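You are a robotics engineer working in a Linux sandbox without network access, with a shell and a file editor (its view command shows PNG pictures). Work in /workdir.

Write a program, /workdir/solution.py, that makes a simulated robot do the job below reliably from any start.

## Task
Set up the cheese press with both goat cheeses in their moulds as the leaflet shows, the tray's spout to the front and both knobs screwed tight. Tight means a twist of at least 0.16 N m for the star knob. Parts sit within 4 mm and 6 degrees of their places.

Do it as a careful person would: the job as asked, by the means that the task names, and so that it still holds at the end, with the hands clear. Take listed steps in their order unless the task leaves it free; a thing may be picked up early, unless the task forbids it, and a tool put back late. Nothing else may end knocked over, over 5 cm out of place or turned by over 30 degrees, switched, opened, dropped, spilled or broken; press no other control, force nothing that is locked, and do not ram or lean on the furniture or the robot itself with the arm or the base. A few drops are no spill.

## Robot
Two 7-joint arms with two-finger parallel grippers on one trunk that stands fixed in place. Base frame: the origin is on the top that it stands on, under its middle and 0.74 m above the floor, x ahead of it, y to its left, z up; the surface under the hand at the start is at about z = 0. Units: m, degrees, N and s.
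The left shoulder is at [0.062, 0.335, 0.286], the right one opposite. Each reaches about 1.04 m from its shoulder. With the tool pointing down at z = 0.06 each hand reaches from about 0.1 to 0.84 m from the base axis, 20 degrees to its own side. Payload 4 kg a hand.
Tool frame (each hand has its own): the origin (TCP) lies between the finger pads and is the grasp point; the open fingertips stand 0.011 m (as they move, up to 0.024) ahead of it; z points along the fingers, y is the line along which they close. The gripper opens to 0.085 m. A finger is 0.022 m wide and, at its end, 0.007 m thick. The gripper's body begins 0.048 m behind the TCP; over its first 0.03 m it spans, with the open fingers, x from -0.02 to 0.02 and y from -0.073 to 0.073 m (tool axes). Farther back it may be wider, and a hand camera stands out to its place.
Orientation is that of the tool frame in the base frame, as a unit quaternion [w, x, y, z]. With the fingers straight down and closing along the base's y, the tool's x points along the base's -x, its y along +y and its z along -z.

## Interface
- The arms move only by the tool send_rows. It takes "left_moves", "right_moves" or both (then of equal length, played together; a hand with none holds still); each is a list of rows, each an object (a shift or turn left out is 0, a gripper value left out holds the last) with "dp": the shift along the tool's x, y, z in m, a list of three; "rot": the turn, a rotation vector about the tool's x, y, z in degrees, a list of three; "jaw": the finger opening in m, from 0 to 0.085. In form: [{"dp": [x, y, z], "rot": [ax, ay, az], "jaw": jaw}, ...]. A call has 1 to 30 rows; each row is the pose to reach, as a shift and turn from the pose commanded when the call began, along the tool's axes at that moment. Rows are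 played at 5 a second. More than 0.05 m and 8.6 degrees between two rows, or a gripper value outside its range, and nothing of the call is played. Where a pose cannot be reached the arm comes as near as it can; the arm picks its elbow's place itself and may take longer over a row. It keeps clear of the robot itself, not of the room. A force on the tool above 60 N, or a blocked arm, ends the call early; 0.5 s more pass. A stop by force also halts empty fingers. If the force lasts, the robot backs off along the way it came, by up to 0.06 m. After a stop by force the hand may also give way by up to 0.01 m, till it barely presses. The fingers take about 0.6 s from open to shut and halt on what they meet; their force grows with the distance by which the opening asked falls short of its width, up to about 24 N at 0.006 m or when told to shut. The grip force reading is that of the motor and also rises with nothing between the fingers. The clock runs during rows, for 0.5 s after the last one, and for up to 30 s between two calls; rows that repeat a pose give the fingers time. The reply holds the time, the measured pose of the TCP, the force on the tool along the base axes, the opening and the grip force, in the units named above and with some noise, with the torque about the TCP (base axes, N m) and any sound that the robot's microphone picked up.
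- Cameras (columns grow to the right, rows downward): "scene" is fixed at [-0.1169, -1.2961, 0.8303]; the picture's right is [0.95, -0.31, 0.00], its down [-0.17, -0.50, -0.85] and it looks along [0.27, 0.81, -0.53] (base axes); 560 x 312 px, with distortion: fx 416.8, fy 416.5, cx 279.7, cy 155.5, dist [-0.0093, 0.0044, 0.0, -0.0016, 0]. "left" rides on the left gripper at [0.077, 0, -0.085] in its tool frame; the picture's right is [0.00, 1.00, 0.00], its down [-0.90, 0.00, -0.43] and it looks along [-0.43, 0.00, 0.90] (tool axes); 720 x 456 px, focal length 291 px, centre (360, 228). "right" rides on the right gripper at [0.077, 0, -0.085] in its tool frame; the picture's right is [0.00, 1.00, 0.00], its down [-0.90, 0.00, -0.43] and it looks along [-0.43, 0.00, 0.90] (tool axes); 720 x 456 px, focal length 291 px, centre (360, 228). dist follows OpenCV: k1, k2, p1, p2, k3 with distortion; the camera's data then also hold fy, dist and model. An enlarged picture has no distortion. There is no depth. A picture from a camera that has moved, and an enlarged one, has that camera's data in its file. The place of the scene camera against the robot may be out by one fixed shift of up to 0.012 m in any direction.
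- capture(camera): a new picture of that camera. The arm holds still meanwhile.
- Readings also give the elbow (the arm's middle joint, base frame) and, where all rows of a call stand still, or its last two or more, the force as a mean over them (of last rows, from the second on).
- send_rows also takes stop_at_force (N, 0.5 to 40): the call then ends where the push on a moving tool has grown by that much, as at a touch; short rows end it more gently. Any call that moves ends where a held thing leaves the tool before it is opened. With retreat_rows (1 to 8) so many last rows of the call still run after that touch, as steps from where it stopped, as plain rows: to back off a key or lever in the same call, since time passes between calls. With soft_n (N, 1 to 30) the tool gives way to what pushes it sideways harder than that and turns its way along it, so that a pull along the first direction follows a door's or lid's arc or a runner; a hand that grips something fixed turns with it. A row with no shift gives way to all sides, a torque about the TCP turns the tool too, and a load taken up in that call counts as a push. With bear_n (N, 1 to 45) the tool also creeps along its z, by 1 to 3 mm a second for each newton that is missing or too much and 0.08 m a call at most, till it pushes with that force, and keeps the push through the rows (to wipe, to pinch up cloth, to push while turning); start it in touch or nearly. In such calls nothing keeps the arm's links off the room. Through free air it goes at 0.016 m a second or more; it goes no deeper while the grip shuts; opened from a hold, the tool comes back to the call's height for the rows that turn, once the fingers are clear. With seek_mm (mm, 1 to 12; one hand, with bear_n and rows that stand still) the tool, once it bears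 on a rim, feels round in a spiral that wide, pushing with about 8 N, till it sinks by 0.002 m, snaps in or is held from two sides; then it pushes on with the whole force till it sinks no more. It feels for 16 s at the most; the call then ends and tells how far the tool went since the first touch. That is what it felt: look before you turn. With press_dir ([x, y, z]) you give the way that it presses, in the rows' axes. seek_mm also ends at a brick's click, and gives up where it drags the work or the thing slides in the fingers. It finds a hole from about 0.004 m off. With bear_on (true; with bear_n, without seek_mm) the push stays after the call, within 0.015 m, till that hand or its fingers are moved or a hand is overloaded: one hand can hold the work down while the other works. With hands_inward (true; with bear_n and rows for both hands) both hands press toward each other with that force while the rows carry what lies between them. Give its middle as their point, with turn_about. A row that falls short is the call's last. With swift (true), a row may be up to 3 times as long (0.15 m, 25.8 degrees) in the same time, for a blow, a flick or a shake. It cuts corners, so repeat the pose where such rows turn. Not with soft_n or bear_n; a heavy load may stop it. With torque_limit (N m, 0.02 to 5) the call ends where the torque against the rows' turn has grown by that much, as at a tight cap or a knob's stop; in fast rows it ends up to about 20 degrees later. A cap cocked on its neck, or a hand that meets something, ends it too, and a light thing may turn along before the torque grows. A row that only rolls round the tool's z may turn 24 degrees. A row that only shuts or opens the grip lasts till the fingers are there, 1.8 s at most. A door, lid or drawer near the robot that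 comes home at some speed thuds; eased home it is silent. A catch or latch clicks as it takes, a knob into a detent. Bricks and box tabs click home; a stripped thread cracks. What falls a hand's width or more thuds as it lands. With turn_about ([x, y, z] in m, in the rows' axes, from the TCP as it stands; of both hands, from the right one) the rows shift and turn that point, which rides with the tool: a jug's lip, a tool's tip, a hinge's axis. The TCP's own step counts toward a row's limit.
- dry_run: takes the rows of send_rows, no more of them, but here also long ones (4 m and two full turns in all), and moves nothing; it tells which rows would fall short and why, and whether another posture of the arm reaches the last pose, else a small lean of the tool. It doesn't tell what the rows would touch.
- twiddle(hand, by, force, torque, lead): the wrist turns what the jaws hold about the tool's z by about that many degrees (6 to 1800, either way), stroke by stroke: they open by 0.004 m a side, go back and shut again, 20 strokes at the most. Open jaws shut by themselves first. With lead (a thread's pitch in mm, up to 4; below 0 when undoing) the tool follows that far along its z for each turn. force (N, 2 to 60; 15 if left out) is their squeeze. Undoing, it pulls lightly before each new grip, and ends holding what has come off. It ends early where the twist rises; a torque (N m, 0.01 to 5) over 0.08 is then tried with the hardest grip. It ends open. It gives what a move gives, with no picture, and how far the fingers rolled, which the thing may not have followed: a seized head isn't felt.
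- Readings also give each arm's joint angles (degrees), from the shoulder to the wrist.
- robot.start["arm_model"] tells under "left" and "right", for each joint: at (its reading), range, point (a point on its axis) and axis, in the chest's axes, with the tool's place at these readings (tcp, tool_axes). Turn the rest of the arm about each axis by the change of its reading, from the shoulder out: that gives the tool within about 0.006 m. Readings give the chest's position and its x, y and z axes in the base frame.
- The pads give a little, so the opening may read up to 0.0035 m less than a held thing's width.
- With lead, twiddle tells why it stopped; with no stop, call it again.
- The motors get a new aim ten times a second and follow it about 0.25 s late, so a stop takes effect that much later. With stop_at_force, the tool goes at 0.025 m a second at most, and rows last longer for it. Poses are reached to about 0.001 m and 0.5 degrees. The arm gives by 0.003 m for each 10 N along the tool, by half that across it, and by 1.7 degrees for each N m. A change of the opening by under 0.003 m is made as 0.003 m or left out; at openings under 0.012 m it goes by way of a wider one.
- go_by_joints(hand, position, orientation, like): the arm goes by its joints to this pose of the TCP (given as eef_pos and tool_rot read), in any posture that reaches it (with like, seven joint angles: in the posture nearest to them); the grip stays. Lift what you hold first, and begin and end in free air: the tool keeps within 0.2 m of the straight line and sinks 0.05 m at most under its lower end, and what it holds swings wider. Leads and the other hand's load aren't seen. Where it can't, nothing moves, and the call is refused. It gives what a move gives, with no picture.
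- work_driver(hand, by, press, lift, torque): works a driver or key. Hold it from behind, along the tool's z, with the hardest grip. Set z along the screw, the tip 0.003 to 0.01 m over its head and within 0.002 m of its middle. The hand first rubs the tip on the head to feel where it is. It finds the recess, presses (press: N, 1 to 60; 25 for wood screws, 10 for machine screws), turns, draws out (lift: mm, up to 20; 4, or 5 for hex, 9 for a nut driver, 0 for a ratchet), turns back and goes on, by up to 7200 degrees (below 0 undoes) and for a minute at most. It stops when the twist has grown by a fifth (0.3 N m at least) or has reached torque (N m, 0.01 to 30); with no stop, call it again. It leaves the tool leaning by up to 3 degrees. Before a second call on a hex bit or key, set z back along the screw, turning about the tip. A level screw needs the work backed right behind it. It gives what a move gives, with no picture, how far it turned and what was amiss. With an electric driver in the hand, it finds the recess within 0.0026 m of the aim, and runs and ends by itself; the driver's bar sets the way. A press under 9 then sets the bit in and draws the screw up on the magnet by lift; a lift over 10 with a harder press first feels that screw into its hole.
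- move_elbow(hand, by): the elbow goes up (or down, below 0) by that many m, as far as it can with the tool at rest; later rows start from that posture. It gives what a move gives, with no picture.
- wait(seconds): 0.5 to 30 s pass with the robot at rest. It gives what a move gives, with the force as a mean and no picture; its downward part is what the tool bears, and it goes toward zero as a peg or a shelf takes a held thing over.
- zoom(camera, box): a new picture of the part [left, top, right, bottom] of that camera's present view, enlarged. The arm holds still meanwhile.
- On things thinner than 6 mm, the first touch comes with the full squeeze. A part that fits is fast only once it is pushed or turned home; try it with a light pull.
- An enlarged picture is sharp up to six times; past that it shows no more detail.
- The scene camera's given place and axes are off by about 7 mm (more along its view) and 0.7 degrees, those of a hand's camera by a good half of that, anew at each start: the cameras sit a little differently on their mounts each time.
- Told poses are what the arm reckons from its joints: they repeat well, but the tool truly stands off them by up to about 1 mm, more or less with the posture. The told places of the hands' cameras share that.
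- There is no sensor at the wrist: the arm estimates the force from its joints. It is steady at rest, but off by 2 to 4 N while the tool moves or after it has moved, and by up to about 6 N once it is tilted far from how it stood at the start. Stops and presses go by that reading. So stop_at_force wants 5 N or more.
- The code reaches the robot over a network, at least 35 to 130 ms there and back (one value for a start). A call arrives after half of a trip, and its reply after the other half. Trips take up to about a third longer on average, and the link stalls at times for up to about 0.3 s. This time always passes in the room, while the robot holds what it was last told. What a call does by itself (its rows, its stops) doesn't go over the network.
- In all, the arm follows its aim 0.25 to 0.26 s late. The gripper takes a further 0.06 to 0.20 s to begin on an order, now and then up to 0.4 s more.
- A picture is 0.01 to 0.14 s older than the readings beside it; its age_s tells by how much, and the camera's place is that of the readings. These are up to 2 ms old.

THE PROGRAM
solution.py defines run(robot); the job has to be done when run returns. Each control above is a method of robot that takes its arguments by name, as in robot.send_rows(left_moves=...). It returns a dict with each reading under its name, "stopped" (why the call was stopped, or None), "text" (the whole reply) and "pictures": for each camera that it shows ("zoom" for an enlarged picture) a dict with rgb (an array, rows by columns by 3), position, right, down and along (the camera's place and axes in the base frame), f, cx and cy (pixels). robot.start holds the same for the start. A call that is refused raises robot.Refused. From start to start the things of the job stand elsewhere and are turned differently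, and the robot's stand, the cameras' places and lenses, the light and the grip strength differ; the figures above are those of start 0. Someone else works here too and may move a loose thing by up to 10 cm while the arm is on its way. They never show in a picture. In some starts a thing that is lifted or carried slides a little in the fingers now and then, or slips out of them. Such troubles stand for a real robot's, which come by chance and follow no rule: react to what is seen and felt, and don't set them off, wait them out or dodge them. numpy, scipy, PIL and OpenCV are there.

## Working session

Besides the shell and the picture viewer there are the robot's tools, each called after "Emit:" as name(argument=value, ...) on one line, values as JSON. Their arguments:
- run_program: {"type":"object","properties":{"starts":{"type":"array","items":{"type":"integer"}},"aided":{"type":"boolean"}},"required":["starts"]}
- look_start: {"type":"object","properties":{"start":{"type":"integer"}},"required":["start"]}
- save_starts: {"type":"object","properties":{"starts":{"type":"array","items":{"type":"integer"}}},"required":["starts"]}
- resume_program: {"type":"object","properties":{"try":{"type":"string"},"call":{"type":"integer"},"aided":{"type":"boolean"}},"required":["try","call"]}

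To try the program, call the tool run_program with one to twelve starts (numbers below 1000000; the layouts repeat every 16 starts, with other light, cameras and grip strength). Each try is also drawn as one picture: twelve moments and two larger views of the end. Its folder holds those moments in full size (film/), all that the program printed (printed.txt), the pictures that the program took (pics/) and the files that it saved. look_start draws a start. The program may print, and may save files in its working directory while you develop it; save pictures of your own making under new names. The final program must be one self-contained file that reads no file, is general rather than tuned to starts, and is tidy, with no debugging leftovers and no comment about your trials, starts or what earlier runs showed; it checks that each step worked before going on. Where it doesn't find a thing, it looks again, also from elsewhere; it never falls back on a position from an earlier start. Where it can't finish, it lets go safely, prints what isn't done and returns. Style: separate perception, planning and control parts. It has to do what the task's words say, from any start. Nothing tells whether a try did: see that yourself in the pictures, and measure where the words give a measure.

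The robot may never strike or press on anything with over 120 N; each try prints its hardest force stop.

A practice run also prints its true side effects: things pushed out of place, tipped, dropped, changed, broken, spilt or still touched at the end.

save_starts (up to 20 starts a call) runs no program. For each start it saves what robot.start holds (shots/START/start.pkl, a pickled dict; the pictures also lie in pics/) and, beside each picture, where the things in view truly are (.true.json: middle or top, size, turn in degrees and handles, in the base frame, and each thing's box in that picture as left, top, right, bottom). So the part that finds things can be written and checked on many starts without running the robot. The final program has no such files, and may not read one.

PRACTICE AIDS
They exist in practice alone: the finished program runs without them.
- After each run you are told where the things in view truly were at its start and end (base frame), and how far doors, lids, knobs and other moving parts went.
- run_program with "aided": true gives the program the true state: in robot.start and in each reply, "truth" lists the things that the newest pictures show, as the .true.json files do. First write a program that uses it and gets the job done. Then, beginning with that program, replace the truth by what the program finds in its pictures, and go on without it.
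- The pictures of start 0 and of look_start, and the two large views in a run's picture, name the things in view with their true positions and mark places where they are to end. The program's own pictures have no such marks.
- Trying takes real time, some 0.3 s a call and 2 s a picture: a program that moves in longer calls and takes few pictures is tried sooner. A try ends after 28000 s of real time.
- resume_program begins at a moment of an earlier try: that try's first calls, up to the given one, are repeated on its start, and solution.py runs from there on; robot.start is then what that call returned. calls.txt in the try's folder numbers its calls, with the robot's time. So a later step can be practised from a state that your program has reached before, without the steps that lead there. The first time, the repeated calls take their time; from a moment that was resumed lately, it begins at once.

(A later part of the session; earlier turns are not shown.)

```bash
cd /workdir; ls; wc -l src/* dev/*; cat build.sh; cat src/00_head.py src/10_geometry.py src/20_parts.py
```

```text
__pycache__
build.sh
dev
pics
runs
shots
solution.py
src
start0
     19 src/00_head.py
    166 src/10_geometry.py
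    274 src/20_parts.py
    114 src/30_perception.py
    351 src/32_fit.py
    123 src/35_scene.py
     80 src/40_planning.py
    112 src/50_control.py
   6652 dev/a.png
  21597 dev/b.png
     18 dev/c1.py
     12 dev/c2.py
     11 dev/c3.py
     27 dev/core0.py
     32 dev/ds.py
     26 dev/lay.py
      1 dev/m.pkl
      1 dev/m0.001.pkl
     18 dev/m1.py
     29 dev/m2.py
      1 dev/m3.pkl
     50 dev/m3.py
     32 dev/m4.py
     60 dev/meas.py
     74 dev/mini.py
     16 dev/mont.py
     24 dev/ortho.py
     33 dev/rec.py
    215 dev/rows.pkl
     30 dev/survey_job.py
     15 dev/t1.py
     17 dev/t2.py
     24 dev/t3.py
  30254 total
#!/bin/sh
# build.sh [extra files]: concatenates the sources into solution.py
cd /workdir
if [ "$1" = final ]; then cat src/*.py | grep -v '_dbg(' > solution.py; else cat src/*.py "$@" dev/rec.py > solution.py; fi
python3 -m py_compile solution.py && wc -l solution.py
"""Sets up the cheese press: tray, drain plate, moulds, cheeses, followers, beam and knobs.

Perception fits edge models of the parts to the hand cameras' pictures, planning picks hands,
grips and routes, and control moves the arms. The job at the end ties the three together.
"""
from dataclasses import dataclass
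from functools import cached_property
from itertools import product

import cv2
import numpy as np
from numpy.linalg import inv, norm
from scipy.optimize import least_squares
from scipy.spatial.transform import Rotation

MM = 0.001
CORNERS = [(-1, -1), (1, -1), (1, 1), (-1, 1)]


# ----------------------------------------------------------------------------
# Geometry
# ----------------------------------------------------------------------------

def frame(position=(0, 0, 0), rotation=None):
    pose = np.eye(4)
    pose[:3, 3] = position
    if rotation is not None:
        pose[:3, :3] = rotation
    return pose


def turn(vector):
    """Rotation matrix of a rotation vector in degrees."""
    return cv2.Rodrigues(np.radians(np.array(vector, float)))[0]


def turn_between(first, second):
    """Rotation vector, in degrees and in the axes of `first`, that leads to `second`."""
    return Rotation.from_matrix(first[:3, :3].T @ second[:3, :3]).as_rotvec(degrees=True)


def blend(first, second, share):
    return frame(first[:3, 3] + share * (second[:3, 3] - first[:3, 3]),
                 first[:3, :3] @ turn(share * turn_between(first, second)))


def upright(x=0.0, y=0.0, z=0.0, yaw=0.0):
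    return frame((x, y, z), turn((0, 0, yaw)))


def nudge(six):
    """Small rigid motion from a shift in mm and a rotation vector in degrees."""
    return frame(np.array(six[:3]) * MM, turn(six[3:]))


def shifted(pose, shift):
    return frame(shift) @ pose


def raised(pose, height):
    return shifted(pose, (0, 0, height))


def at_height(pose, z):
    return raised(pose, z - pose[2, 3])


def carry(pose, points):
    return np.asarray(points) @ pose[:3, :3].T + pose[:3, 3]


def wrap(angle, period=360.0):
    return (angle + period / 2) % period - period / 2


def yaw_of(pose):
    """Turn about the vertical, read from the y axis so that it serves parts and tools alike."""
    return np.degrees(np.arctan2(-pose[0, 1], pose[1, 1]))


def lean_of(pose):
    return np.degrees(np.arccos(np.clip(pose[2, 2], -1, 1)))


def gap(first, second):
    """Level distance between two poses."""
    return norm(first[:2, 3] - second[:2, 3])


def unit(vectors):
    return vectors / (norm(vectors, axis=-1, keepdims=True) + 1e-12)


def tool_pose(position, yaw):
    """Pose of a tool that points straight down."""
    return frame(position, turn((0, 0, yaw)) @ np.diag([-1.0, 1.0, -1.0]))


class Shape:
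    """The edges and solids of a part in its own frame. Built in mm, kept in m."""

    def __init__(self, spacing=2.0):
        self.spacing = spacing
        self.points = np.zeros((0, 3))
        self.tangents = np.zeros((0, 3))
        self.blocks = []
        self.drums = []

    def curve(self, points):
        points = np.array(points, float)
        self.points = np.vstack([self.points, (points[1:] + points[:-1]) / 2 * MM])
        self.tangents = np.vstack([self.tangents, unit(np.diff(points, axis=0))])

    def line(self, start, end):
        count = max(3, int(norm(np.subtract(end, start)) / self.spacing))
        self.curve(np.linspace(start, end, count + 3)[1:-1])

    def chain(self, corners, z):
        for start, end in zip(corners, corners[1:]):
            self.line((*start, z), (*end, z))

    def rectangle(self, half_x, half_y, z):
        self.chain([(a * half_x, b * half_y) for a, b in CORNERS + CORNERS[:1]], z)

    def circle(self, radius, z, x=0.0, y=0.0):
        angle = np.linspace(0, 2 * np.pi, max(17, int(2 * np.pi * radius / self.spacing)))
        radius = radius / np.cos(angle[1] / 2)
        self.curve(np.c_[x + radius * np.cos(angle), y + radius * np.sin(angle), 0 * angle + z])

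    def block(self, corner, opposite):
        self.blocks.append((np.minimum(corner, opposite) * MM, np.maximum(corner, opposite) * MM))

    def drum(self, radius, bottom, top, x=0.0, y=0.0, bore=0.0, flanks=True):
        self.drums.append((np.array([x, y]) * MM, radius * MM, bore * MM, bottom * MM, top * MM,
                           flanks))

    def edges(self, eye):
        """Edge points and their tangents as seen from `eye`, the flanks of drums included."""
        points, tangents = [self.points], [self.tangents]
        for centre, radius, _, bottom, top, flanks in self.drums:
            away = eye[:2] - centre
            if not flanks or norm(away) < 1.2 * radius:
                continue
            heights = np.arange(bottom + MM, top - MM / 2, self.spacing * MM)
            for side in (-1, 1):
                angle = np.arctan2(away[1], away[0]) + side * np.arccos(radius / norm(away))
                spot = centre + radius * np.array([np.cos(angle), np.sin(angle)])
                points.append(np.c_[np.tile(spot, (len(heights), 1)), heights])
                tangents.append(np.tile([0.0, 0.0, 1.0], (len(heights), 1)))
        points, tangents = np.vstack(points), np.vstack(tangents)
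        seen = ~self.hides(eye, points, -0.25 * MM)
        return points[seen], tangents[seen]

    def hides(self, eye, points, margin):
        """Which points have a solid, grown by `margin`, between them and the eye."""
        ray = eye - points
        ray = np.where(np.abs(ray) < 1e-9, 1e-9, ray)
        hidden = np.zeros(len(points), bool)
        for low, high in self.blocks:
            ends = np.stack([(low - margin - points) / ray, (high + margin - points) / ray])
            enter, leave = ends.min(0).max(1), ends.max(0).min(1)
            hidden |= np.minimum(leave, 1) > np.maximum(enter, 0)
        square = (ray[:, :2] ** 2).sum(1)
        for centre, radius, bore, bottom, top, _ in self.drums:
            offset = points[:, :2] - centre
            middle = -(offset * ray[:, :2]).sum(1) / square
            miss = (offset ** 2).sum(1) - middle ** 2 * square
            half = np.sqrt(np.maximum((radius + margin) ** 2 - miss, 0) / square)
            hollow = np.sqrt(np.maximum((bore - margin) ** 2 * (bore > 0) - miss, 0) / square)
            ends = (np.array([[bottom - margin], [top + margin]]) - points[:, 2]) / ray[:, 2]
            enter = np.maximum(np.maximum(ends.min(0), 0), middle - half)
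            leave = np.minimum(np.minimum(ends.max(0), 1), middle + half)
            hidden |= (leave > enter) & ((enter < middle - hollow) | (leave > middle + hollow))
        return hidden



    def distance(self, points):
        """Distance of each point from the nearest solid, negative inside."""
        excess = [np.maximum(low - points, points - high) for low, high in self.blocks]
        for centre, radius, _, bottom, top, _ in self.drums:
            level = norm(points[:, :2] - centre, axis=1) - radius
            excess.append(np.c_[level, np.maximum(bottom - points[:, 2], points[:, 2] - top)])
        return np.min([norm(np.maximum(out, 0), axis=1) + np.minimum(out.max(1), 0)
                       for out in excess], axis=0)

# ----------------------------------------------------------------------------
# The parts of the press and the hand, as models
# ----------------------------------------------------------------------------

ROD_X, ROD_TOP = 85, 151
SEAT_X = 35
CAMERA_MOUNT = frame((0.077, 0, -0.085), turn((0, -25.5, 0)) @ turn((0, 0, 90)))


def base_shape():
    shape = Shape(3.0)
    shape.rectangle(114.6, 61.6, 30.7)
    shape.block((-114.6, -61.6, 0), (114.6, 61.6, 30.7))
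    for a, b in CORNERS:
        shape.circle(3.1, 33, 50 * a, 43 * b)
    for x in (-ROD_X, ROD_X):
        shape.circle(11.4, 32, x)
        shape.circle(2.43, ROD_TOP, x)
        shape.drum(4, 34, ROD_TOP - 2, x)
    return shape


def tray_shape():
    shape = Shape(3.0)
    for x, y, spout in ((73, 39, 12.9), (70.3, 36.3, 10.2)):
        shape.chain([(-spout, -y), (-x, -y), (-x, y), (x, y), (x, -y), (spout, -y)], 17)
        for side in (-1, 1):
            shape.line((side * spout, -40, 12), (side * spout, -71, 12))
    shape.line((-10, -70.7, 4), (10, -70.7, 4))
    shape.block((-73, -39, 0), (73, 39, 4))
    shape.block((-12.9, -70.7, 0), (12.9, -39, 4))
    shape.block((-73, 36.3, 0), (73, 39, 17))
    for side in (-1, 1):
        shape.block((side * 70.3, -39, 0), (side * 73, 39, 17))
        shape.block((side * 10.2, -39, 0), (side * 73, -36.3, 17))
    return shape


def plate_shape():
    shape = Shape(3.0)
    shape.rectangle(69, 35, 6)
    shape.block((-69, -35, 0), (69, 35, 6))
    shape.rectangle(1.96, 14.65, 26.9)
    shape.block((-1.96, -14.65, 6), (1.96, 14.65, 26.9))
    for x in (-SEAT_X, SEAT_X):
        shape.circle(33.1, 9.7, x)
    shape.spacing = 8.0
    for x in (-SEAT_X, SEAT_X):
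        for slot in range(-3, 4):
            length = (23.1, 22.3, 19.7, 14.4)[abs(slot)]
            for edge in (x + 6 * slot - 1.04, x + 6 * slot + 1.04):
                shape.line((edge, -length, 6.1), (edge, length, 6.1))
    return shape


def mould_shape():
    shape = Shape()
    shape.circle(28.9, 56)
    shape.circle(27, 56)
    shape.circle(26.2, 0)
    shape.drum(28.9, 0, 56, bore=26.2)
    return shape


def cheese_shape():
    shape = Shape()
    shape.circle(24.3, 34)
    shape.circle(25, 1)
    shape.drum(25, 1, 33.5)
    return shape


def follower_shape():
    shape = Shape()
    shape.circle(25.2, 8.7)
    shape.circle(10, 44)
    shape.drum(25.2, 0, 8.7, flanks=False)
    shape.drum(11, 10, 43)
    return shape


def beam_shape():
    shape = Shape(3.0)
    shape.rectangle(105, 17, 18)
    shape.block((-105, -17, 0), (105, 17, 18))
    shape.spacing = 0.8
    for x in (-ROD_X, ROD_X):
        shape.circle(4.85, 18, x)
    return shape


def knob_shape():
    shape = Shape()
    for radius, z, count in ((17.86, 16.1, 61), (4.07, 17.7, 25)):
        angle = np.linspace(0, 2 * np.pi, count)
        lobed = radius * (1 + 0.069 * np.cos(6 * angle))
        shape.curve(np.c_[lobed * np.cos(angle), lobed * np.sin(angle), 0 * angle + z])
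    shape.drum(17.5, 0, 16, flanks=False)
    return shape


def leaflet_shape():
    shape = Shape(8.0)
    shape.chain([(-210, -96), (210, -96)], 0)
    shape.chain([(-210, 36), (210, 36)], 265)
    for x in (-210, 210):
        shape.line((x, -96, 0), (x, 36, 265))
    for z in range(0, 265, 20):
        shape.block((-210, -96 + z / 2, 0), (210, 96, min(z + 20, 265)))
    return shape


def fingertip(opening):
    """How far the fingertips stand ahead of the TCP; they swing forward as they close."""
    return np.interp(opening, (0.02, 0.035, 0.05, 0.06, 0.07, 0.085),
                     (0.024, 0.023, 0.0207, 0.0188, 0.016, 0.0108))


def gripper_shape(opening):
    """The solids of the gripper in the tool frame, for what they hide from its camera."""
    shape = Shape()
    inner, tip = opening / 2 / MM, fingertip(opening) / MM
    shape.block((-30, -45, -120), (16, 45, -54))
    for side in (-1, 1):
        shape.block((-11, side * inner, tip - 38), (11, side * (inner + 7), tip))
        shape.block((-7, side * (inner + 6), tip - 50), (7, side * (inner + 15), tip - 10))
        shape.block((-19, side * (inner * 0.55 + 4), -90), (19, side * (inner + 10), tip - 54))
        shape.block((-14, side * (inner + 2), -90), (14, side * (inner + 31), tip - 48))
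        shape.block((-14, side * inner, -90), (14, side * (60 + inner / 3), -50))
    return shape


def hand_balls(opening):
    """Balls (x, y, z, radius) in the tool frame that fill out the hand, for keeping it clear."""
    inner, tip = opening / 2 / MM, fingertip(opening) / MM
    balls = [(0, 0, -88, 40), (0, 0, -140, 46), (0, 0, -200, 48), (0, 0, -260, 50),
             (79, 0, -90, 24), (55, 0, -125, 26), (56, -24, -158, 22), (56, 24, -158, 22)]
    for side in (-1, 1):
        balls += [(x, side * (inner + 4), tip - 4, 4) for x in (-7, 0, 7)]
        balls += [(0, side * (inner + 8), tip - 22, 8), (0, side * (inner + 10), tip - 42, 12),
                  (0, side * (inner + 20), tip - 58, 14), (0, side * (42 + inner / 3), -78, 18)]
    return np.array(balls) * MM


def robot_shape(shoulders):
    """The mast and the columns that the arms stand on."""
    shape = Shape()
    shape.drum(50, 0, 60, flanks=False)
    shape.block((-110, -28, 60), (62, 28, 118))
    for z in range(100, 700, 100):
        shape.drum(28, z, z + 100, 10 - z / 5, flanks=False)
    for shoulder in shoulders:
        shape.drum(50, 0, 340, *shoulder[:2] / MM, flanks=False)
    return shape


# Colours as ranges of warmth, greenness and lightness, all in logs relative to the table.
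TABLE = ((-0.25, 0.17), (-0.07, 0.07), (-0.8, 0.7))
GREY = ((0.15, 0.45), (-0.06, 0.05), (-0.6, 2.0))
PAPER = ((0.15, 0.5), (-0.06, 0.06), (0.0, 2.0))
STEEL = ((-0.25, 0.65), (-0.1, 0.1), (-1.0, 2.0))
CREAM = ((0.36, 0.72), (0.035, 0.2), (-0.4, 2.0))
WOOD = ((0.64, 1.35), (-0.12, 0.18), (-0.9, 1.0))
RED = ((0.6, 3.0), (-1.5, -0.18), (-2.0, 1.0))
GREEN = ((-0.6, 0.35), (0.17, 1.2), (-1.6, 1.0))


@dataclass(frozen=True)
class Grip:
    """How a part is held and set in. Lengths in mm."""
    width: float            # of the part between the pads
    opening: float          # of the jaws on the way in
    release: float          # of the jaws on the way out
    tips: float             # height of the fingertips over the part's underside
    entry: float            # height over its seat at which the part meets its guides
    yaws: tuple = (0,)      # of the tool against the part
    squeeze: float = 0.0    # opening asked for while holding
    setback: float = 0.0    # of the TCP from the part's middle, away from the camera


@dataclass(frozen=True, eq=False)
class Kind:
    """A sort of thing. Lengths in mm."""
    name: str
    shape: Shape
    count: int = 1
    height: float = 0.0
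    radius: float = 0.0     # of the circle round it
    period: float = 0.0     # degrees after which it looks the same; 0 where it is round
    outline: tuple = ()     # heights of the edges that it is recognised by
    colour: tuple = GREY
    probes: list = ()       # points that show the colour
    blanks: list = ()       # points that do not
    levels: tuple = (0,)    # heights at which it may be found standing
    grip: Grip = None


def ring(radius, z, count=8):
    return [(radius * np.cos(a), radius * np.sin(a), z)
            for a in np.linspace(0, 2 * np.pi, count, endpoint=False)]


def patch(xs, ys, z):
    return [(x, y, z) for x, y in product(xs, ys)]


LEAFLET = Kind("leaflet", leaflet_shape(), height=265, radius=232, period=360, outline=(0,),
               colour=PAPER,
               probes=patch(range(-200, 201, 25), (-90,), 12) + patch((-200, 200), (-66,), 60)
               + patch((-200, 200), (-36,), 120),
               blanks=patch((-235, -222, 222, 235), (-92,), 4) + patch((-150, 0, 150), (-108,), 0))
BASE = Kind("press base", base_shape(), height=151, radius=131, period=180, outline=(30.7,),
            probes=patch((-104, -80, -35, 35, 80, 104), (-53, 53), 30.7)
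            + patch((-104, 104), (-20, 20), 30.7))
TRAY = Kind("tray", tray_shape(), height=17, radius=83, period=360, outline=(17, 12), colour=STEEL,
            probes=patch((-50, 0, 50), (-20, 20), 17),
            grip=Grip(78, 85, 85, tips=4, entry=9, yaws=(0, 180), setback=26))
PLATE = Kind("drain plate", plate_shape(), height=28, radius=78, period=180, outline=(6, 9.7),
             colour=GREEN, probes=patch((-62, -35, 0, 35, 62), (-28, 28), 6),
             grip=Grip(4.5, 30, 20, tips=12, entry=13, yaws=(90,)))
MOULD = Kind("mould", mould_shape(), count=2, height=56, radius=29, outline=(56,),
             probes=ring(27.5, 56), grip=Grip(58, 80, 70, tips=36, entry=6))
CHEESE = Kind("cheese", cheese_shape(), count=2, height=34, radius=25, outline=(34,), colour=CREAM,
              probes=ring(16, 34), levels=(10, 0),
              grip=Grip(50, 70, 58, tips=20, entry=56, squeeze=47.6))
FOLLOWER = Kind("follower", follower_shape(), count=2, height=44, radius=25, outline=(8.7, 44),
                colour=WOOD, probes=ring(19, 8.7), grip=Grip(22, 45, 34, tips=27, entry=22))
BEAM = Kind("beam", beam_shape(), height=18, radius=107, period=180, outline=(18,), colour=WOOD,
            probes=patch((-96, -65, -30, 0, 30, 65, 96), (-9, 9), 18),
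            blanks=patch((-ROD_X, ROD_X), (0,), 18) + patch((-60, 60), (-36, 36), 9),
            grip=Grip(34, 56, 48, tips=4, entry=32))
KNOB = Kind("knob", knob_shape(), count=2, height=18, radius=19, period=60, outline=(16.1,),
            colour=RED, probes=ring(11, 16.1), grip=Grip(37, 56, 48, tips=5, entry=6))
PARTS = (TRAY, PLATE, MOULD, CHEESE, FOLLOWER, BEAM, KNOB)

# For each part: what it is set on, and its seats in that thing's frame, in mm.
SEATS = {
    TRAY: (BASE, [(0, 0, 31)]),
    PLATE: (TRAY, [(0, 0, 4)]),
    MOULD: (PLATE, [(-SEAT_X, 0, 6), (SEAT_X, 0, 6)]),
    CHEESE: (MOULD, [(0, 0, 0)]),
    FOLLOWER: (MOULD, [(0, 0, 34)]),
    BEAM: (BASE, [(0, 0, 119)]),
    KNOB: (BASE, [(-ROD_X, 0, 145), (ROD_X, 0, 145)]),
}


@dataclass(eq=False)
class Thing:
    kind: Kind
    pose: np.ndarray
    merit: float = 0.0      # how well a picture bore it out

    def hides(self, eye, points, margin):
        inverse = inv(self.pose)
        return self.kind.shape.hides(carry(inverse, eye), carry(inverse, points), margin)

    def distance(self, points):
        return self.kind.shape.distance(carry(inv(self.pose), points))

    def at(self, pose):
        return Thing(self.kind, pose, self.merit)

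    def moved(self, motion):
        return self.at(motion @ self.pose)


def facing(pose, yaw, kind):
    """A part's pose, turned as near to this yaw as its symmetry allows."""
    change = wrap(yaw - yaw_of(pose))
    if kind.period > 90:
        change = kind.period * round(change / kind.period)
    return pose @ upright(yaw=change)
```

```bash
cd /workdir; cat src/30_perception.py src/32_fit.py
```

```text
# ----------------------------------------------------------------------------
# Perception: pictures
# ----------------------------------------------------------------------------

def table_colour(rgb):
    """Colour of the table top, the bluest large surface in a picture."""
    pixels = cv2.blur(rgb, (5, 5))[::3, ::3].reshape(-1, 3) + 2.0
    red, green, blue = np.log(pixels).T
    plain = (np.abs(green - (red + blue) / 2) < 0.12) & (green > np.percentile(green, 30))
    bluest = np.percentile((blue - red)[plain], 85)
    return np.median(pixels[plain & (np.abs(blue - red - bluest) < 0.08)], axis=0)


class Camera:
    """What is known of a hand's camera: its colour balance and how it sits on its mount."""

    def __init__(self, picture):
        self.white = table_colour(picture["rgb"])
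        self.lens = {key: picture[key] for key in ("f", "cx", "cy")}
        self.size = picture["rgb"].shape[1::-1]
        self.correction = np.zeros(6)
        self.calibrated = False


class Sight:
    """The geometry of a camera at one pose of its hand."""

    def __init__(self, camera, tool, opening, lens=None):
        lens = lens or camera.lens
        self.camera = camera
        self.tool = tool
        self.gripper = gripper_shape(opening)
        self.focal = lens["f"]
        self.centre = np.array([lens["cx"], lens["cy"]]) - 0.5

    @property
    def pose(self):
        return self.tool @ CAMERA_MOUNT @ nudge(self.camera.correction)

    @property
    def eye(self):
        return self.pose[:3, 3]

    def project(self, points, pose=None):
        local = carry(inv(self.pose if pose is None else pose), points)
        return local[..., :2] / np.maximum(local[..., 2:], 1e-3) * self.focal + self.centre

    def rays(self, pixels):
        flat = (pixels - self.centre) / self.focal
        return np.c_[flat, np.ones(len(flat))] @ self.pose[:3, :3].T

    def shows(self, points):
        """Which points are in the picture and clear of the gripper."""
        pixels = self.project(points)
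        shown = ((pixels > 4) & (pixels < np.subtract(self.camera.size, 5))).all(1)
        inverse = inv(self.tool)
        margin = (1.0 if self.camera.calibrated else 5.0) * MM
        shown[shown] = ~self.gripper.hides(carry(inverse, self.eye),
                                           carry(inverse, points[shown]), margin)
        return shown


class View(Sight):
    """A picture of a hand's camera."""

    def __init__(self, camera, picture, position, opening):
        axes = np.transpose([picture["right"], picture["down"], picture["along"]])
        rotation = Rotation.from_matrix(axes).as_matrix() @ CAMERA_MOUNT[:3, :3].T
        super().__init__(camera, frame(position, rotation), opening, picture)
        balanced = ((picture["rgb"] + 2.0) / camera.white).astype(np.float32)
        self.image = cv2.GaussianBlur(balanced, (0, 0), 0.8)
        self.glare = (picture["rgb"][..., :2].min(2) > 245).astype(np.uint8)

    @cached_property
    def tint(self):
        red, green, blue = np.moveaxis(np.log(self.image), 2, 0)
        return np.dstack([red - blue, green - (red + blue) / 2, (red + green + blue) / 3])

    @cached_property
    def slopes(self):
        return [cv2.Sobel(self.image, -1, *order) / 8 for order in ((1, 0), (0, 1))]

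    @cached_property
    def grain(self):
        """The slope that noise alone gives, and that an edge has to stand out from."""
        return max(np.median(norm(self.slopes[0][::4, ::4], axis=2)), 0.005)

    @cached_property
    def open_part(self):
        """Mask of the picture without the gripper."""
        width, height = self.camera.size
        pixels = np.stack(np.meshgrid(np.arange(2, width, 4), np.arange(2, height, 4)), -1)
        shown = self.shows(self.eye + 0.4 * self.rays(pixels.reshape(-1, 2)))
        return cv2.resize(shown.reshape(pixels.shape[:2]).astype(np.uint8), (width, height))

    def mask(self, colour):
        low, high = np.transpose(colour)
        mask = cv2.inRange(self.tint, low, high) // 255
        return mask | self.glare if colour in (GREY, PAPER, STEEL, CREAM) else mask

    def table_points(self):
        """Points, on the table's plane, of the outlines of the large table-coloured areas."""
        mask = cv2.morphologyEx(self.mask(TABLE) & self.open_part, cv2.MORPH_OPEN, np.ones((7, 7)))
        outlines = cv2.findContours(mask, cv2.RETR_EXTERNAL, cv2.CHAIN_APPROX_SIMPLE)[0]
        pixels = [line[:, 0] for line in outlines if cv2.contourArea(line) > 6000]
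        rays = unit(self.rays(np.vstack(pixels + [np.zeros((0, 2))])))
        rays = rays[rays[:, 2] < -0.35]
        return (self.eye - rays * self.eye[2] / rays[:, 2:])[:, :2]


def sample(image, pixels):
    """An image's values at an array of pixels with two leading axes."""
    return cv2.remap(image, pixels.astype(np.float32), None, cv2.INTER_LINEAR)

# ----------------------------------------------------------------------------
# Perception: fitting models to pictures
# ----------------------------------------------------------------------------

STEP = 0.5  # pixels between the samples across an edge


def unhidden(view, points, things, margin=0.5 * MM):
    seen = view.shows(points)
    for thing in things:
        seen[seen] = ~thing.hides(view.eye, points[seen], margin)
    return seen


class Edges:
    """The visible edges of some things, and where the picture has edges near them."""

    def __init__(self, view, things, others, reach):
        points, tangents, self.total = [], [], 0
        for thing in things:
            local, along = thing.kind.shape.edges(carry(inv(thing.pose), view.eye))
            placed = carry(thing.pose, local)
            seen = unhidden(view, placed, [other for other in things + others if other is not thing])
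            points.append(placed[seen])
            tangents.append(along[seen] @ thing.pose[:3, :3].T)
            self.total += len(local)
        self.view = view
        self.points = np.vstack(points)
        self.pixels = view.project(self.points)
        along = unit(view.project(self.points + 1e-4 * np.vstack(tangents)) - self.pixels)
        self.normals = np.c_[-along[:, 1], along[:, 0]]
        self.steps = np.arange(-np.ceil(reach), np.ceil(reach) + STEP / 2, STEP)
        if len(self.points):
            self.weights, self.offsets = self.peaks(along)

    def peaks(self, along):
        """For each sample across each edge: how clearly an edge peaks there, and just where."""
        pixels = self.pixels[:, None] + self.steps[:, None] * self.normals[:, None]
        right, down = (sample(slope, pixels) for slope in self.view.slopes)
        across, aslant = (norm(right * way[:, None, :1] + down * way[:, None, 1:], axis=2)
                          for way in (self.normals, along))
        before, after = np.roll(across, 2, axis=1), np.roll(across, -2, axis=1)
        peak = (across >= np.roll(across, 1, axis=1)) & (across > np.roll(across, -1, axis=1))
        peak &= (across > before) & (across > after) & (across > 1.7 * aslant)
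        peak[:, :2] = peak[:, -2:] = False
        clear = np.maximum(across - 2 * self.view.grain, 0)
        bend = np.minimum(before - 2 * across + after, -1e-9)
        return peak * clear / (clear + 0.012), self.steps + STEP * (before - after) / bend

    def shift_by(self, motion):
        """How far each edge moves along its normal when the things make this motion."""
        return ((self.view.project(carry(motion, self.points)) - self.pixels) * self.normals).sum(1)

    def agreement(self, shifts, blur):
        """For each row of shifts, how well the shifted edges meet the picture's."""
        spread = np.exp(-0.5 * ((self.steps[:, None] - self.steps) / blur) ** 2)
        near = np.minimum(self.weights @ spread, 1)
        index = np.clip(np.rint((shifts - self.steps[0]) / STEP), 0, len(self.steps) - 1)
        return near[np.arange(len(self.points)), index.astype(int)].mean(-1)

    def nearest(self, blur):
        """The offset of the picture's edge that belongs to each point, and its weight."""
        merit = self.weights * np.exp(-0.5 * (self.offsets / blur) ** 2)
        pick = np.arange(len(self.points)), merit.argmax(1)
        return self.offsets[pick] * (merit[pick] > 0), merit[pick]


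@dataclass
class Fit:
    pose: np.ndarray
    support: float      # share of the visible edges that the picture bears out
    visible: float      # share of the edges that are in view
    edges: Edges = None


def fit(view, things, spread, others=(), pivot=None):
    """Moves the things, as one body, till their edges meet the picture's; fits the first's pose.

    `spread` is the uncertainty, in mm and degrees, in the axes of `pivot` or of the first thing.
    """
    guess, spread, others = things[0].pose, np.array(spread, float), list(others)
    pivot = guess if pivot is None else pivot
    pixel = view.focal * MM / max(norm(guess[:3, 3] - view.eye), 0.05)
    size = max(norm(spread[:3]), np.radians(norm(spread[3:])) * things[0].kind.radius) * pixel
    random = np.random.default_rng(0)
    change = np.zeros(6)

    def motion(six):
        return pivot @ nudge(six) @ inv(pivot)

    def edges_at(six, reach):
        edges = Edges(view, [thing.moved(motion(six)) for thing in things], others, reach)
        if len(edges.points) < 12:
            return edges, None
        undo = inv(motion(six))
        return edges, np.transpose([edges.shift_by(motion(six + 0.1 * axis) @ undo) / 0.1
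                                    for axis in np.eye(6)])

    for scale in (1.0, 0.4, 0.15):
        edges, slopes = edges_at(change, 3 * scale * size + 3)
        if slopes is None:
            return Fit(guess, 0.0, 0.0)
        trials = random.normal(size=(3000, 6)) * spread * scale
        trials[0] = 0
        score = edges.agreement(trials @ slopes.T, max(0.2 * scale * size, 0.6))
        change = change + trials[np.argmax(score - 0.004 * (((change + trials) / spread) ** 2).sum(1))]
    for blur in (1.5, 1.0, 0.8, 0.8):
        edges, slopes = edges_at(change, 4)
        if slopes is None:
            return Fit(guess, 0.0, 0.0)
        offsets, weights = edges.nearest(blur)
        change = change + np.linalg.solve((slopes.T * weights) @ slopes + np.diag(spread ** -2.0),
                                          slopes.T @ (weights * offsets) - change / spread ** 2)
    return Fit(motion(change) @ guess, weights.mean(), len(weights) / edges.total, edges)


def colour_share(view, thing, others=()):
    """How well a thing has its colour where it should, and lacks it where it should not."""
    mask, share = view.mask(thing.kind.colour).astype(np.float32), 1.0
    for wanted, probes in ((1, thing.kind.probes), (0, thing.kind.blanks)):
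        points = carry(thing.pose, np.reshape(probes, (-1, 3)) * MM)
        points = points[unhidden(view, points, others)]
        if len(points):
            share *= 1 - np.abs(sample(mask, view.project(points)[None]) - wanted).mean()
        elif wanted:
            return 0.0
    return share


# ----------------------------------------------------------------------------
# Perception: finding parts on the table
# ----------------------------------------------------------------------------

BINS = 12  # directions of edges


class Plan:
    """A picture as seen from straight above, on level planes, over a stretch of the table."""

    def __init__(self, view, low, high, cell):
        self.view, self.low, self.cell = view, np.array(low), cell
        axes = [np.arange(start, end, cell) for start, end in zip(low, high)]
        self.spots = np.stack(np.meshgrid(*axes, indexing="ij"), -1)
        self.layers = {}

    def pixels(self, z):
        return self.view.project(np.dstack([self.spots, np.full(self.spots.shape[:2], z)]))

    def colour(self, colour, z, wanted):
        """Where the colour is, or where it is not; undecided where the picture does not tell."""
        if (colour, z, wanted) not in self.layers:
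            pixels = self.pixels(z)
            shown = sample(self.view.open_part, pixels) > 0
            right = sample(self.view.mask(colour), pixels) == wanted
            self.layers[colour, z, wanted] = np.where(shown, right, 0.75).astype(np.float32)
        return self.layers[colour, z, wanted]

    def edges(self, z):
        """For each direction, how clearly an edge of that direction runs near each spot."""
        if z not in self.layers:
            pixels = self.pixels(z)
            flat = sample(self.view.image, pixels)
            x, y = (cv2.Sobel(flat, -1, *order) / 8 for order in ((0, 1), (1, 0)))
            double = (x * x - y * y).sum(2) + 2j * (x * y).sum(2)
            clear = np.maximum(np.sqrt(np.abs(double)) - 2 * self.view.grain, 0)
            clear, angle = clear / (clear + 0.03), np.angle(double)
            shown = cv2.erode(sample(self.view.open_part, pixels), np.ones((3, 3))) > 0
            layers = [clear * np.maximum(np.cos(angle - 2 * np.pi * index / BINS), 0) ** 4
                      for index in range(BINS)]
            self.layers[z] = [cv2.blur(np.where(shown, layer, 0.2).astype(np.float32), (2, 2),
                                       anchor=(0, 0)) for layer in layers]
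        return self.layers[z]

    def gather(self, layers, offsets):
        """At each spot, the mean over the layers of their values at the offsets from it."""
        total = np.zeros(self.spots.shape[:2], np.float32)
        rows, columns = total.shape
        for layer, (down, right) in zip(layers, offsets.astype(int)):
            if abs(down) < rows and abs(right) < columns:
                total[max(-down, 0):rows - max(down, 0), max(-right, 0):columns - max(right, 0)] += \
                    layer[max(down, 0):rows + min(down, 0), max(right, 0):columns + min(right, 0)]
        return total / len(offsets)

    def proposals(self, kind, level, allowed):
        """The likeliest poses, among the allowed spots, of a thing that stands at this level."""
        shape = kind.shape
        chosen = np.flatnonzero(np.isin((shape.points[:, 2] / MM).round(1), kind.outline))
        chosen = chosen[np.linspace(0, len(chosen) - 1, 56).astype(int)]
        points, tangents = shape.points[chosen], shape.tangents[chosen]
        paints = [(np.array(probes) * MM,
                   [self.colour(kind.colour, level + z * MM, wanted) for _, _, z in probes])
                  for wanted, probes in ((1, kind.probes), (0, kind.blanks)) if probes]
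        turns = np.arange(0, kind.period or 1, np.degrees(1.5 * self.cell / (kind.radius * MM)))
        best = np.zeros(self.spots.shape[:2], np.float32)
        best_yaw = np.zeros_like(best)
        for yaw in turns:
            turned = turn((0, 0, yaw)).T
            along = tangents @ turned
            bins = np.rint(np.arctan2(along[:, 0], -along[:, 1]) / np.pi * BINS).astype(int) % BINS
            layers = [self.edges(round(level + z, 4))[index] for z, index in zip(points[:, 2], bins)]
            score = self.gather(layers, np.floor((points @ turned)[:, :2] / self.cell))
            for probes, layers in paints:
                score *= self.gather(layers, np.rint((probes @ turned)[:, :2] / self.cell))
            best_yaw[score > best] = yaw
            best = np.maximum(best, score)
        best *= allowed
        poses = []
        for _ in range(kind.count + 3):
            spot = np.unravel_index(best.argmax(), best.shape)
            if best[spot] > 0.12:
                poses.append(upright(*self.spots[spot], level, best_yaw[spot]))
            best[norm(self.spots - self.spots[spot], axis=2) < max(0.02, kind.radius * MM / 3)] = 0
        return poses


def settle(view, thing, others=(), doubt=3.0):
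    """Fits a thing that stands upright at a known level; None if the picture does not bear it out.

    `doubt` is that of its place, in mm.
    """
    kind = thing.kind
    depth = 0.6 if view.camera.calibrated else 4.0
    swing = np.degrees(doubt / kind.radius) if kind.period else 0.01
    result = fit(view, [thing], (doubt, doubt, depth, 0.15, 0.15, swing), others)
    colour = colour_share(view, thing.at(result.pose), others)
    if result.support < 0.48 or result.visible < 0.25 or colour < 0.5:
        return None
    middle = carry(result.pose, (0, 0, kind.outline[0] * MM))
    rise = thing.pose[2, 3] - result.pose[2, 3]
    spot = middle + (view.eye - middle) * rise / (view.eye[2] - middle[2])
    return Thing(kind, upright(*spot[:2], thing.pose[2, 3], yaw_of(result.pose)),
                 result.support * min(result.visible + 0.2, 1) * min(colour + 0.25, 1))


def overlap(first, second):
    """Whether two things would have to share some space."""
    def core(thing):
        points = thing.kind.shape.points * (0.6, 0.6, 0)
        return carry(thing.pose, np.vstack([points, (0, 0, 0)]) + (0, 0, 0.003))

    return (gap(first.pose, second.pose) < 0.03 or first.distance(core(second)).min() < 0
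            or second.distance(core(first)).min() < 0)


def plan_of(view, table, cell):
    """The stretch of the table that a picture shows well."""
    around = 1.2 * view.eye[2] + 0.1
    low = np.maximum(table.corners.min(0) - 0.12, view.eye[:2] - around)
    high = np.minimum(table.corners.max(0) + 0.12, view.eye[:2] + around)
    return Plan(view, low, np.maximum(high, low + 0.05), cell)


def detect(plan, kind, table, others):
    """The things of one kind that a picture shows standing on the table, clear of the others."""
    spots = np.c_[plan.spots.reshape(-1, 2), np.full(plan.spots.size // 2, 0.003)]
    allowed = table.overhang(spots) < (0.1 if kind is LEAFLET else 0)
    for other in others:
        near = allowed & (norm(spots[:, :2] - other.pose[:2, 3], axis=1) < other.kind.radius * MM)
        allowed[near] = other.distance(spots[near]) > 0.01
    found = [settle(plan.view, Thing(kind, pose), others, plan.cell / MM) for level in kind.levels
             for pose in plan.proposals(kind, level * MM, allowed.reshape(plan.spots.shape[:2]))]
    kept = []
    for thing in sorted(filter(None, found), key=lambda thing: -thing.merit):
        if (thing.merit > (0.3 if kind is LEAFLET else 0.48)
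                and not any(overlap(thing, other) for other in kept + others)):
            kept.append(thing)
    return kept


# ----------------------------------------------------------------------------
# Perception: the camera on its mount, the front of the press, the part in the hand
# ----------------------------------------------------------------------------

def calibrate(views, thing, others):
    """Works out how a camera sits on its hand from views of one thing. True if they agree."""
    camera = views[0].camera
    prior = np.r_[6, 6, 6, 1, 1, 1, 10, 10, 3, np.full(3 * len(views), 0.25)]
    values = np.r_[camera.correction, np.zeros(len(prior) - 6)]

    def placed(values):
        return thing.pose @ nudge((*values[6:8], 0, 0, 0, values[8]))

    for spread in ((7, 7, 5, 0.5, 0.5, 2), (1, 1, 1, 0.2, 0.2, 0.4)):
        matches = []
        for index, view in enumerate(views):
            result = fit(view, [thing.at(placed(values))], spread, others)
            if result.support > 0.45 and result.visible > 0.3:
                edges = result.edges
                offsets, weights = edges.nearest(0.8)
                matches.append((index, carry(inv(result.pose), edges.points), edges.normals,
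                                edges.pixels + offsets[:, None] * edges.normals, weights))
        if len(matches) < 3:
            break

        def misses(values):
            for index, points, normals, pixels, weights in matches:
                eye = shifted(views[index].tool @ CAMERA_MOUNT @ nudge(values[:6]),
                              values[9 + 3 * index:12 + 3 * index] * MM)
                seen = views[index].project(carry(placed(values), points), eye)
                yield ((seen - pixels) * normals).sum(1) * np.sqrt(weights)

        values = least_squares(lambda values: np.concatenate([*misses(values), values / prior]),
                               values, method="lm").x
        camera.correction = values[:6]
    else:
        _dbg("calibrated", thing.kind.name, len(matches), values.round(2), np.concatenate([*misses(values)]).std())
        camera.calibrated = np.concatenate([*misses(values)]).std() < 0.7 and max(abs(values[9:])) < 2
    if not camera.calibrated:
        camera.correction = np.zeros(6)
    return camera.calibrated


def face_points(base, side):
    """Points on a long face of the base: where its two labels would be, and between them."""
    labels = [(x, side * 62, z) for x, z in product(np.r_[-90:-29:5, 30:91:5], (12, 16, 20))]
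    plain = [(x, side * 62, z) for x, z in product(np.r_[-16:17:4, -108, 108], (12, 16, 20))]
    return [carry(base.pose, np.array(points) * MM) for points in (labels, plain)]


def face_in_view(sight, base, side, others):
    """How squarely and how wholly a long face shows, from 0 to 1."""
    labels, plain = face_points(base, side)
    facing = side * unit(sight.eye - labels.mean(0)) @ base.pose[:3, 1]
    return facing * min(unhidden(sight, points, others, 3 * MM).mean() for points in (labels, plain))


def has_labels(view, base, side, others):
    """Whether this long face carries the brass labels; None if the picture does not tell."""
    if face_in_view(view, base, side, others) < 0.25:
        return None
    labels, plain = (sample(view.tint, view.project(points[unhidden(view, points, others, 3 * MM)])[None])[0, :, 0]
                     for points in face_points(base, side))
    low, high = np.percentile(labels, (25, 75)) - np.median(plain)
    _dbg("labels", side, low, high, np.median(plain))
    return True if low > 0.2 else False if max(abs(low), abs(high)) < 0.12 else None


def held_pose(view, load):
    """The pose in the tool frame of the part in the fingers; None if it is not seen there."""
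    guess = load.moved(view.tool)
    pads = view.tool @ frame((0, 0, fingertip(load.kind.grip.width * MM) - 0.007))
    roll = 6 if load.kind is KNOB else 0.5
    firm, *slid = (fit(view, [guess], spread, pivot=pads) for spread in (
        (1, 0.5, 0.7, 0.3, 0.7, roll), (3, 0.5, 3, 0.4, 4, roll), (6, 0.5, 5, 0.4, 10, roll)))
    best = max(slid, key=lambda result: result.support)
    best = best if best.support > firm.support + 0.05 else firm
    _dbg("held", load.kind.name, [round(r.support, 2) for r in (firm, *slid)], round(best.visible, 2), round(colour_share(view, guess.at(best.pose)), 2), ((inv(view.tool) @ best.pose)[:3, 3] / MM - load.pose[:3, 3] / MM).round(2), (view.tool[:3, :3].T @ guess.pose[:3, :3] @ turn_between(guess.pose, best.pose)).round(2))
    if best.support < 0.42 or colour_share(view, guess.at(best.pose)) < 0.5:
        return None
    return inv(view.tool) @ best.pose
```

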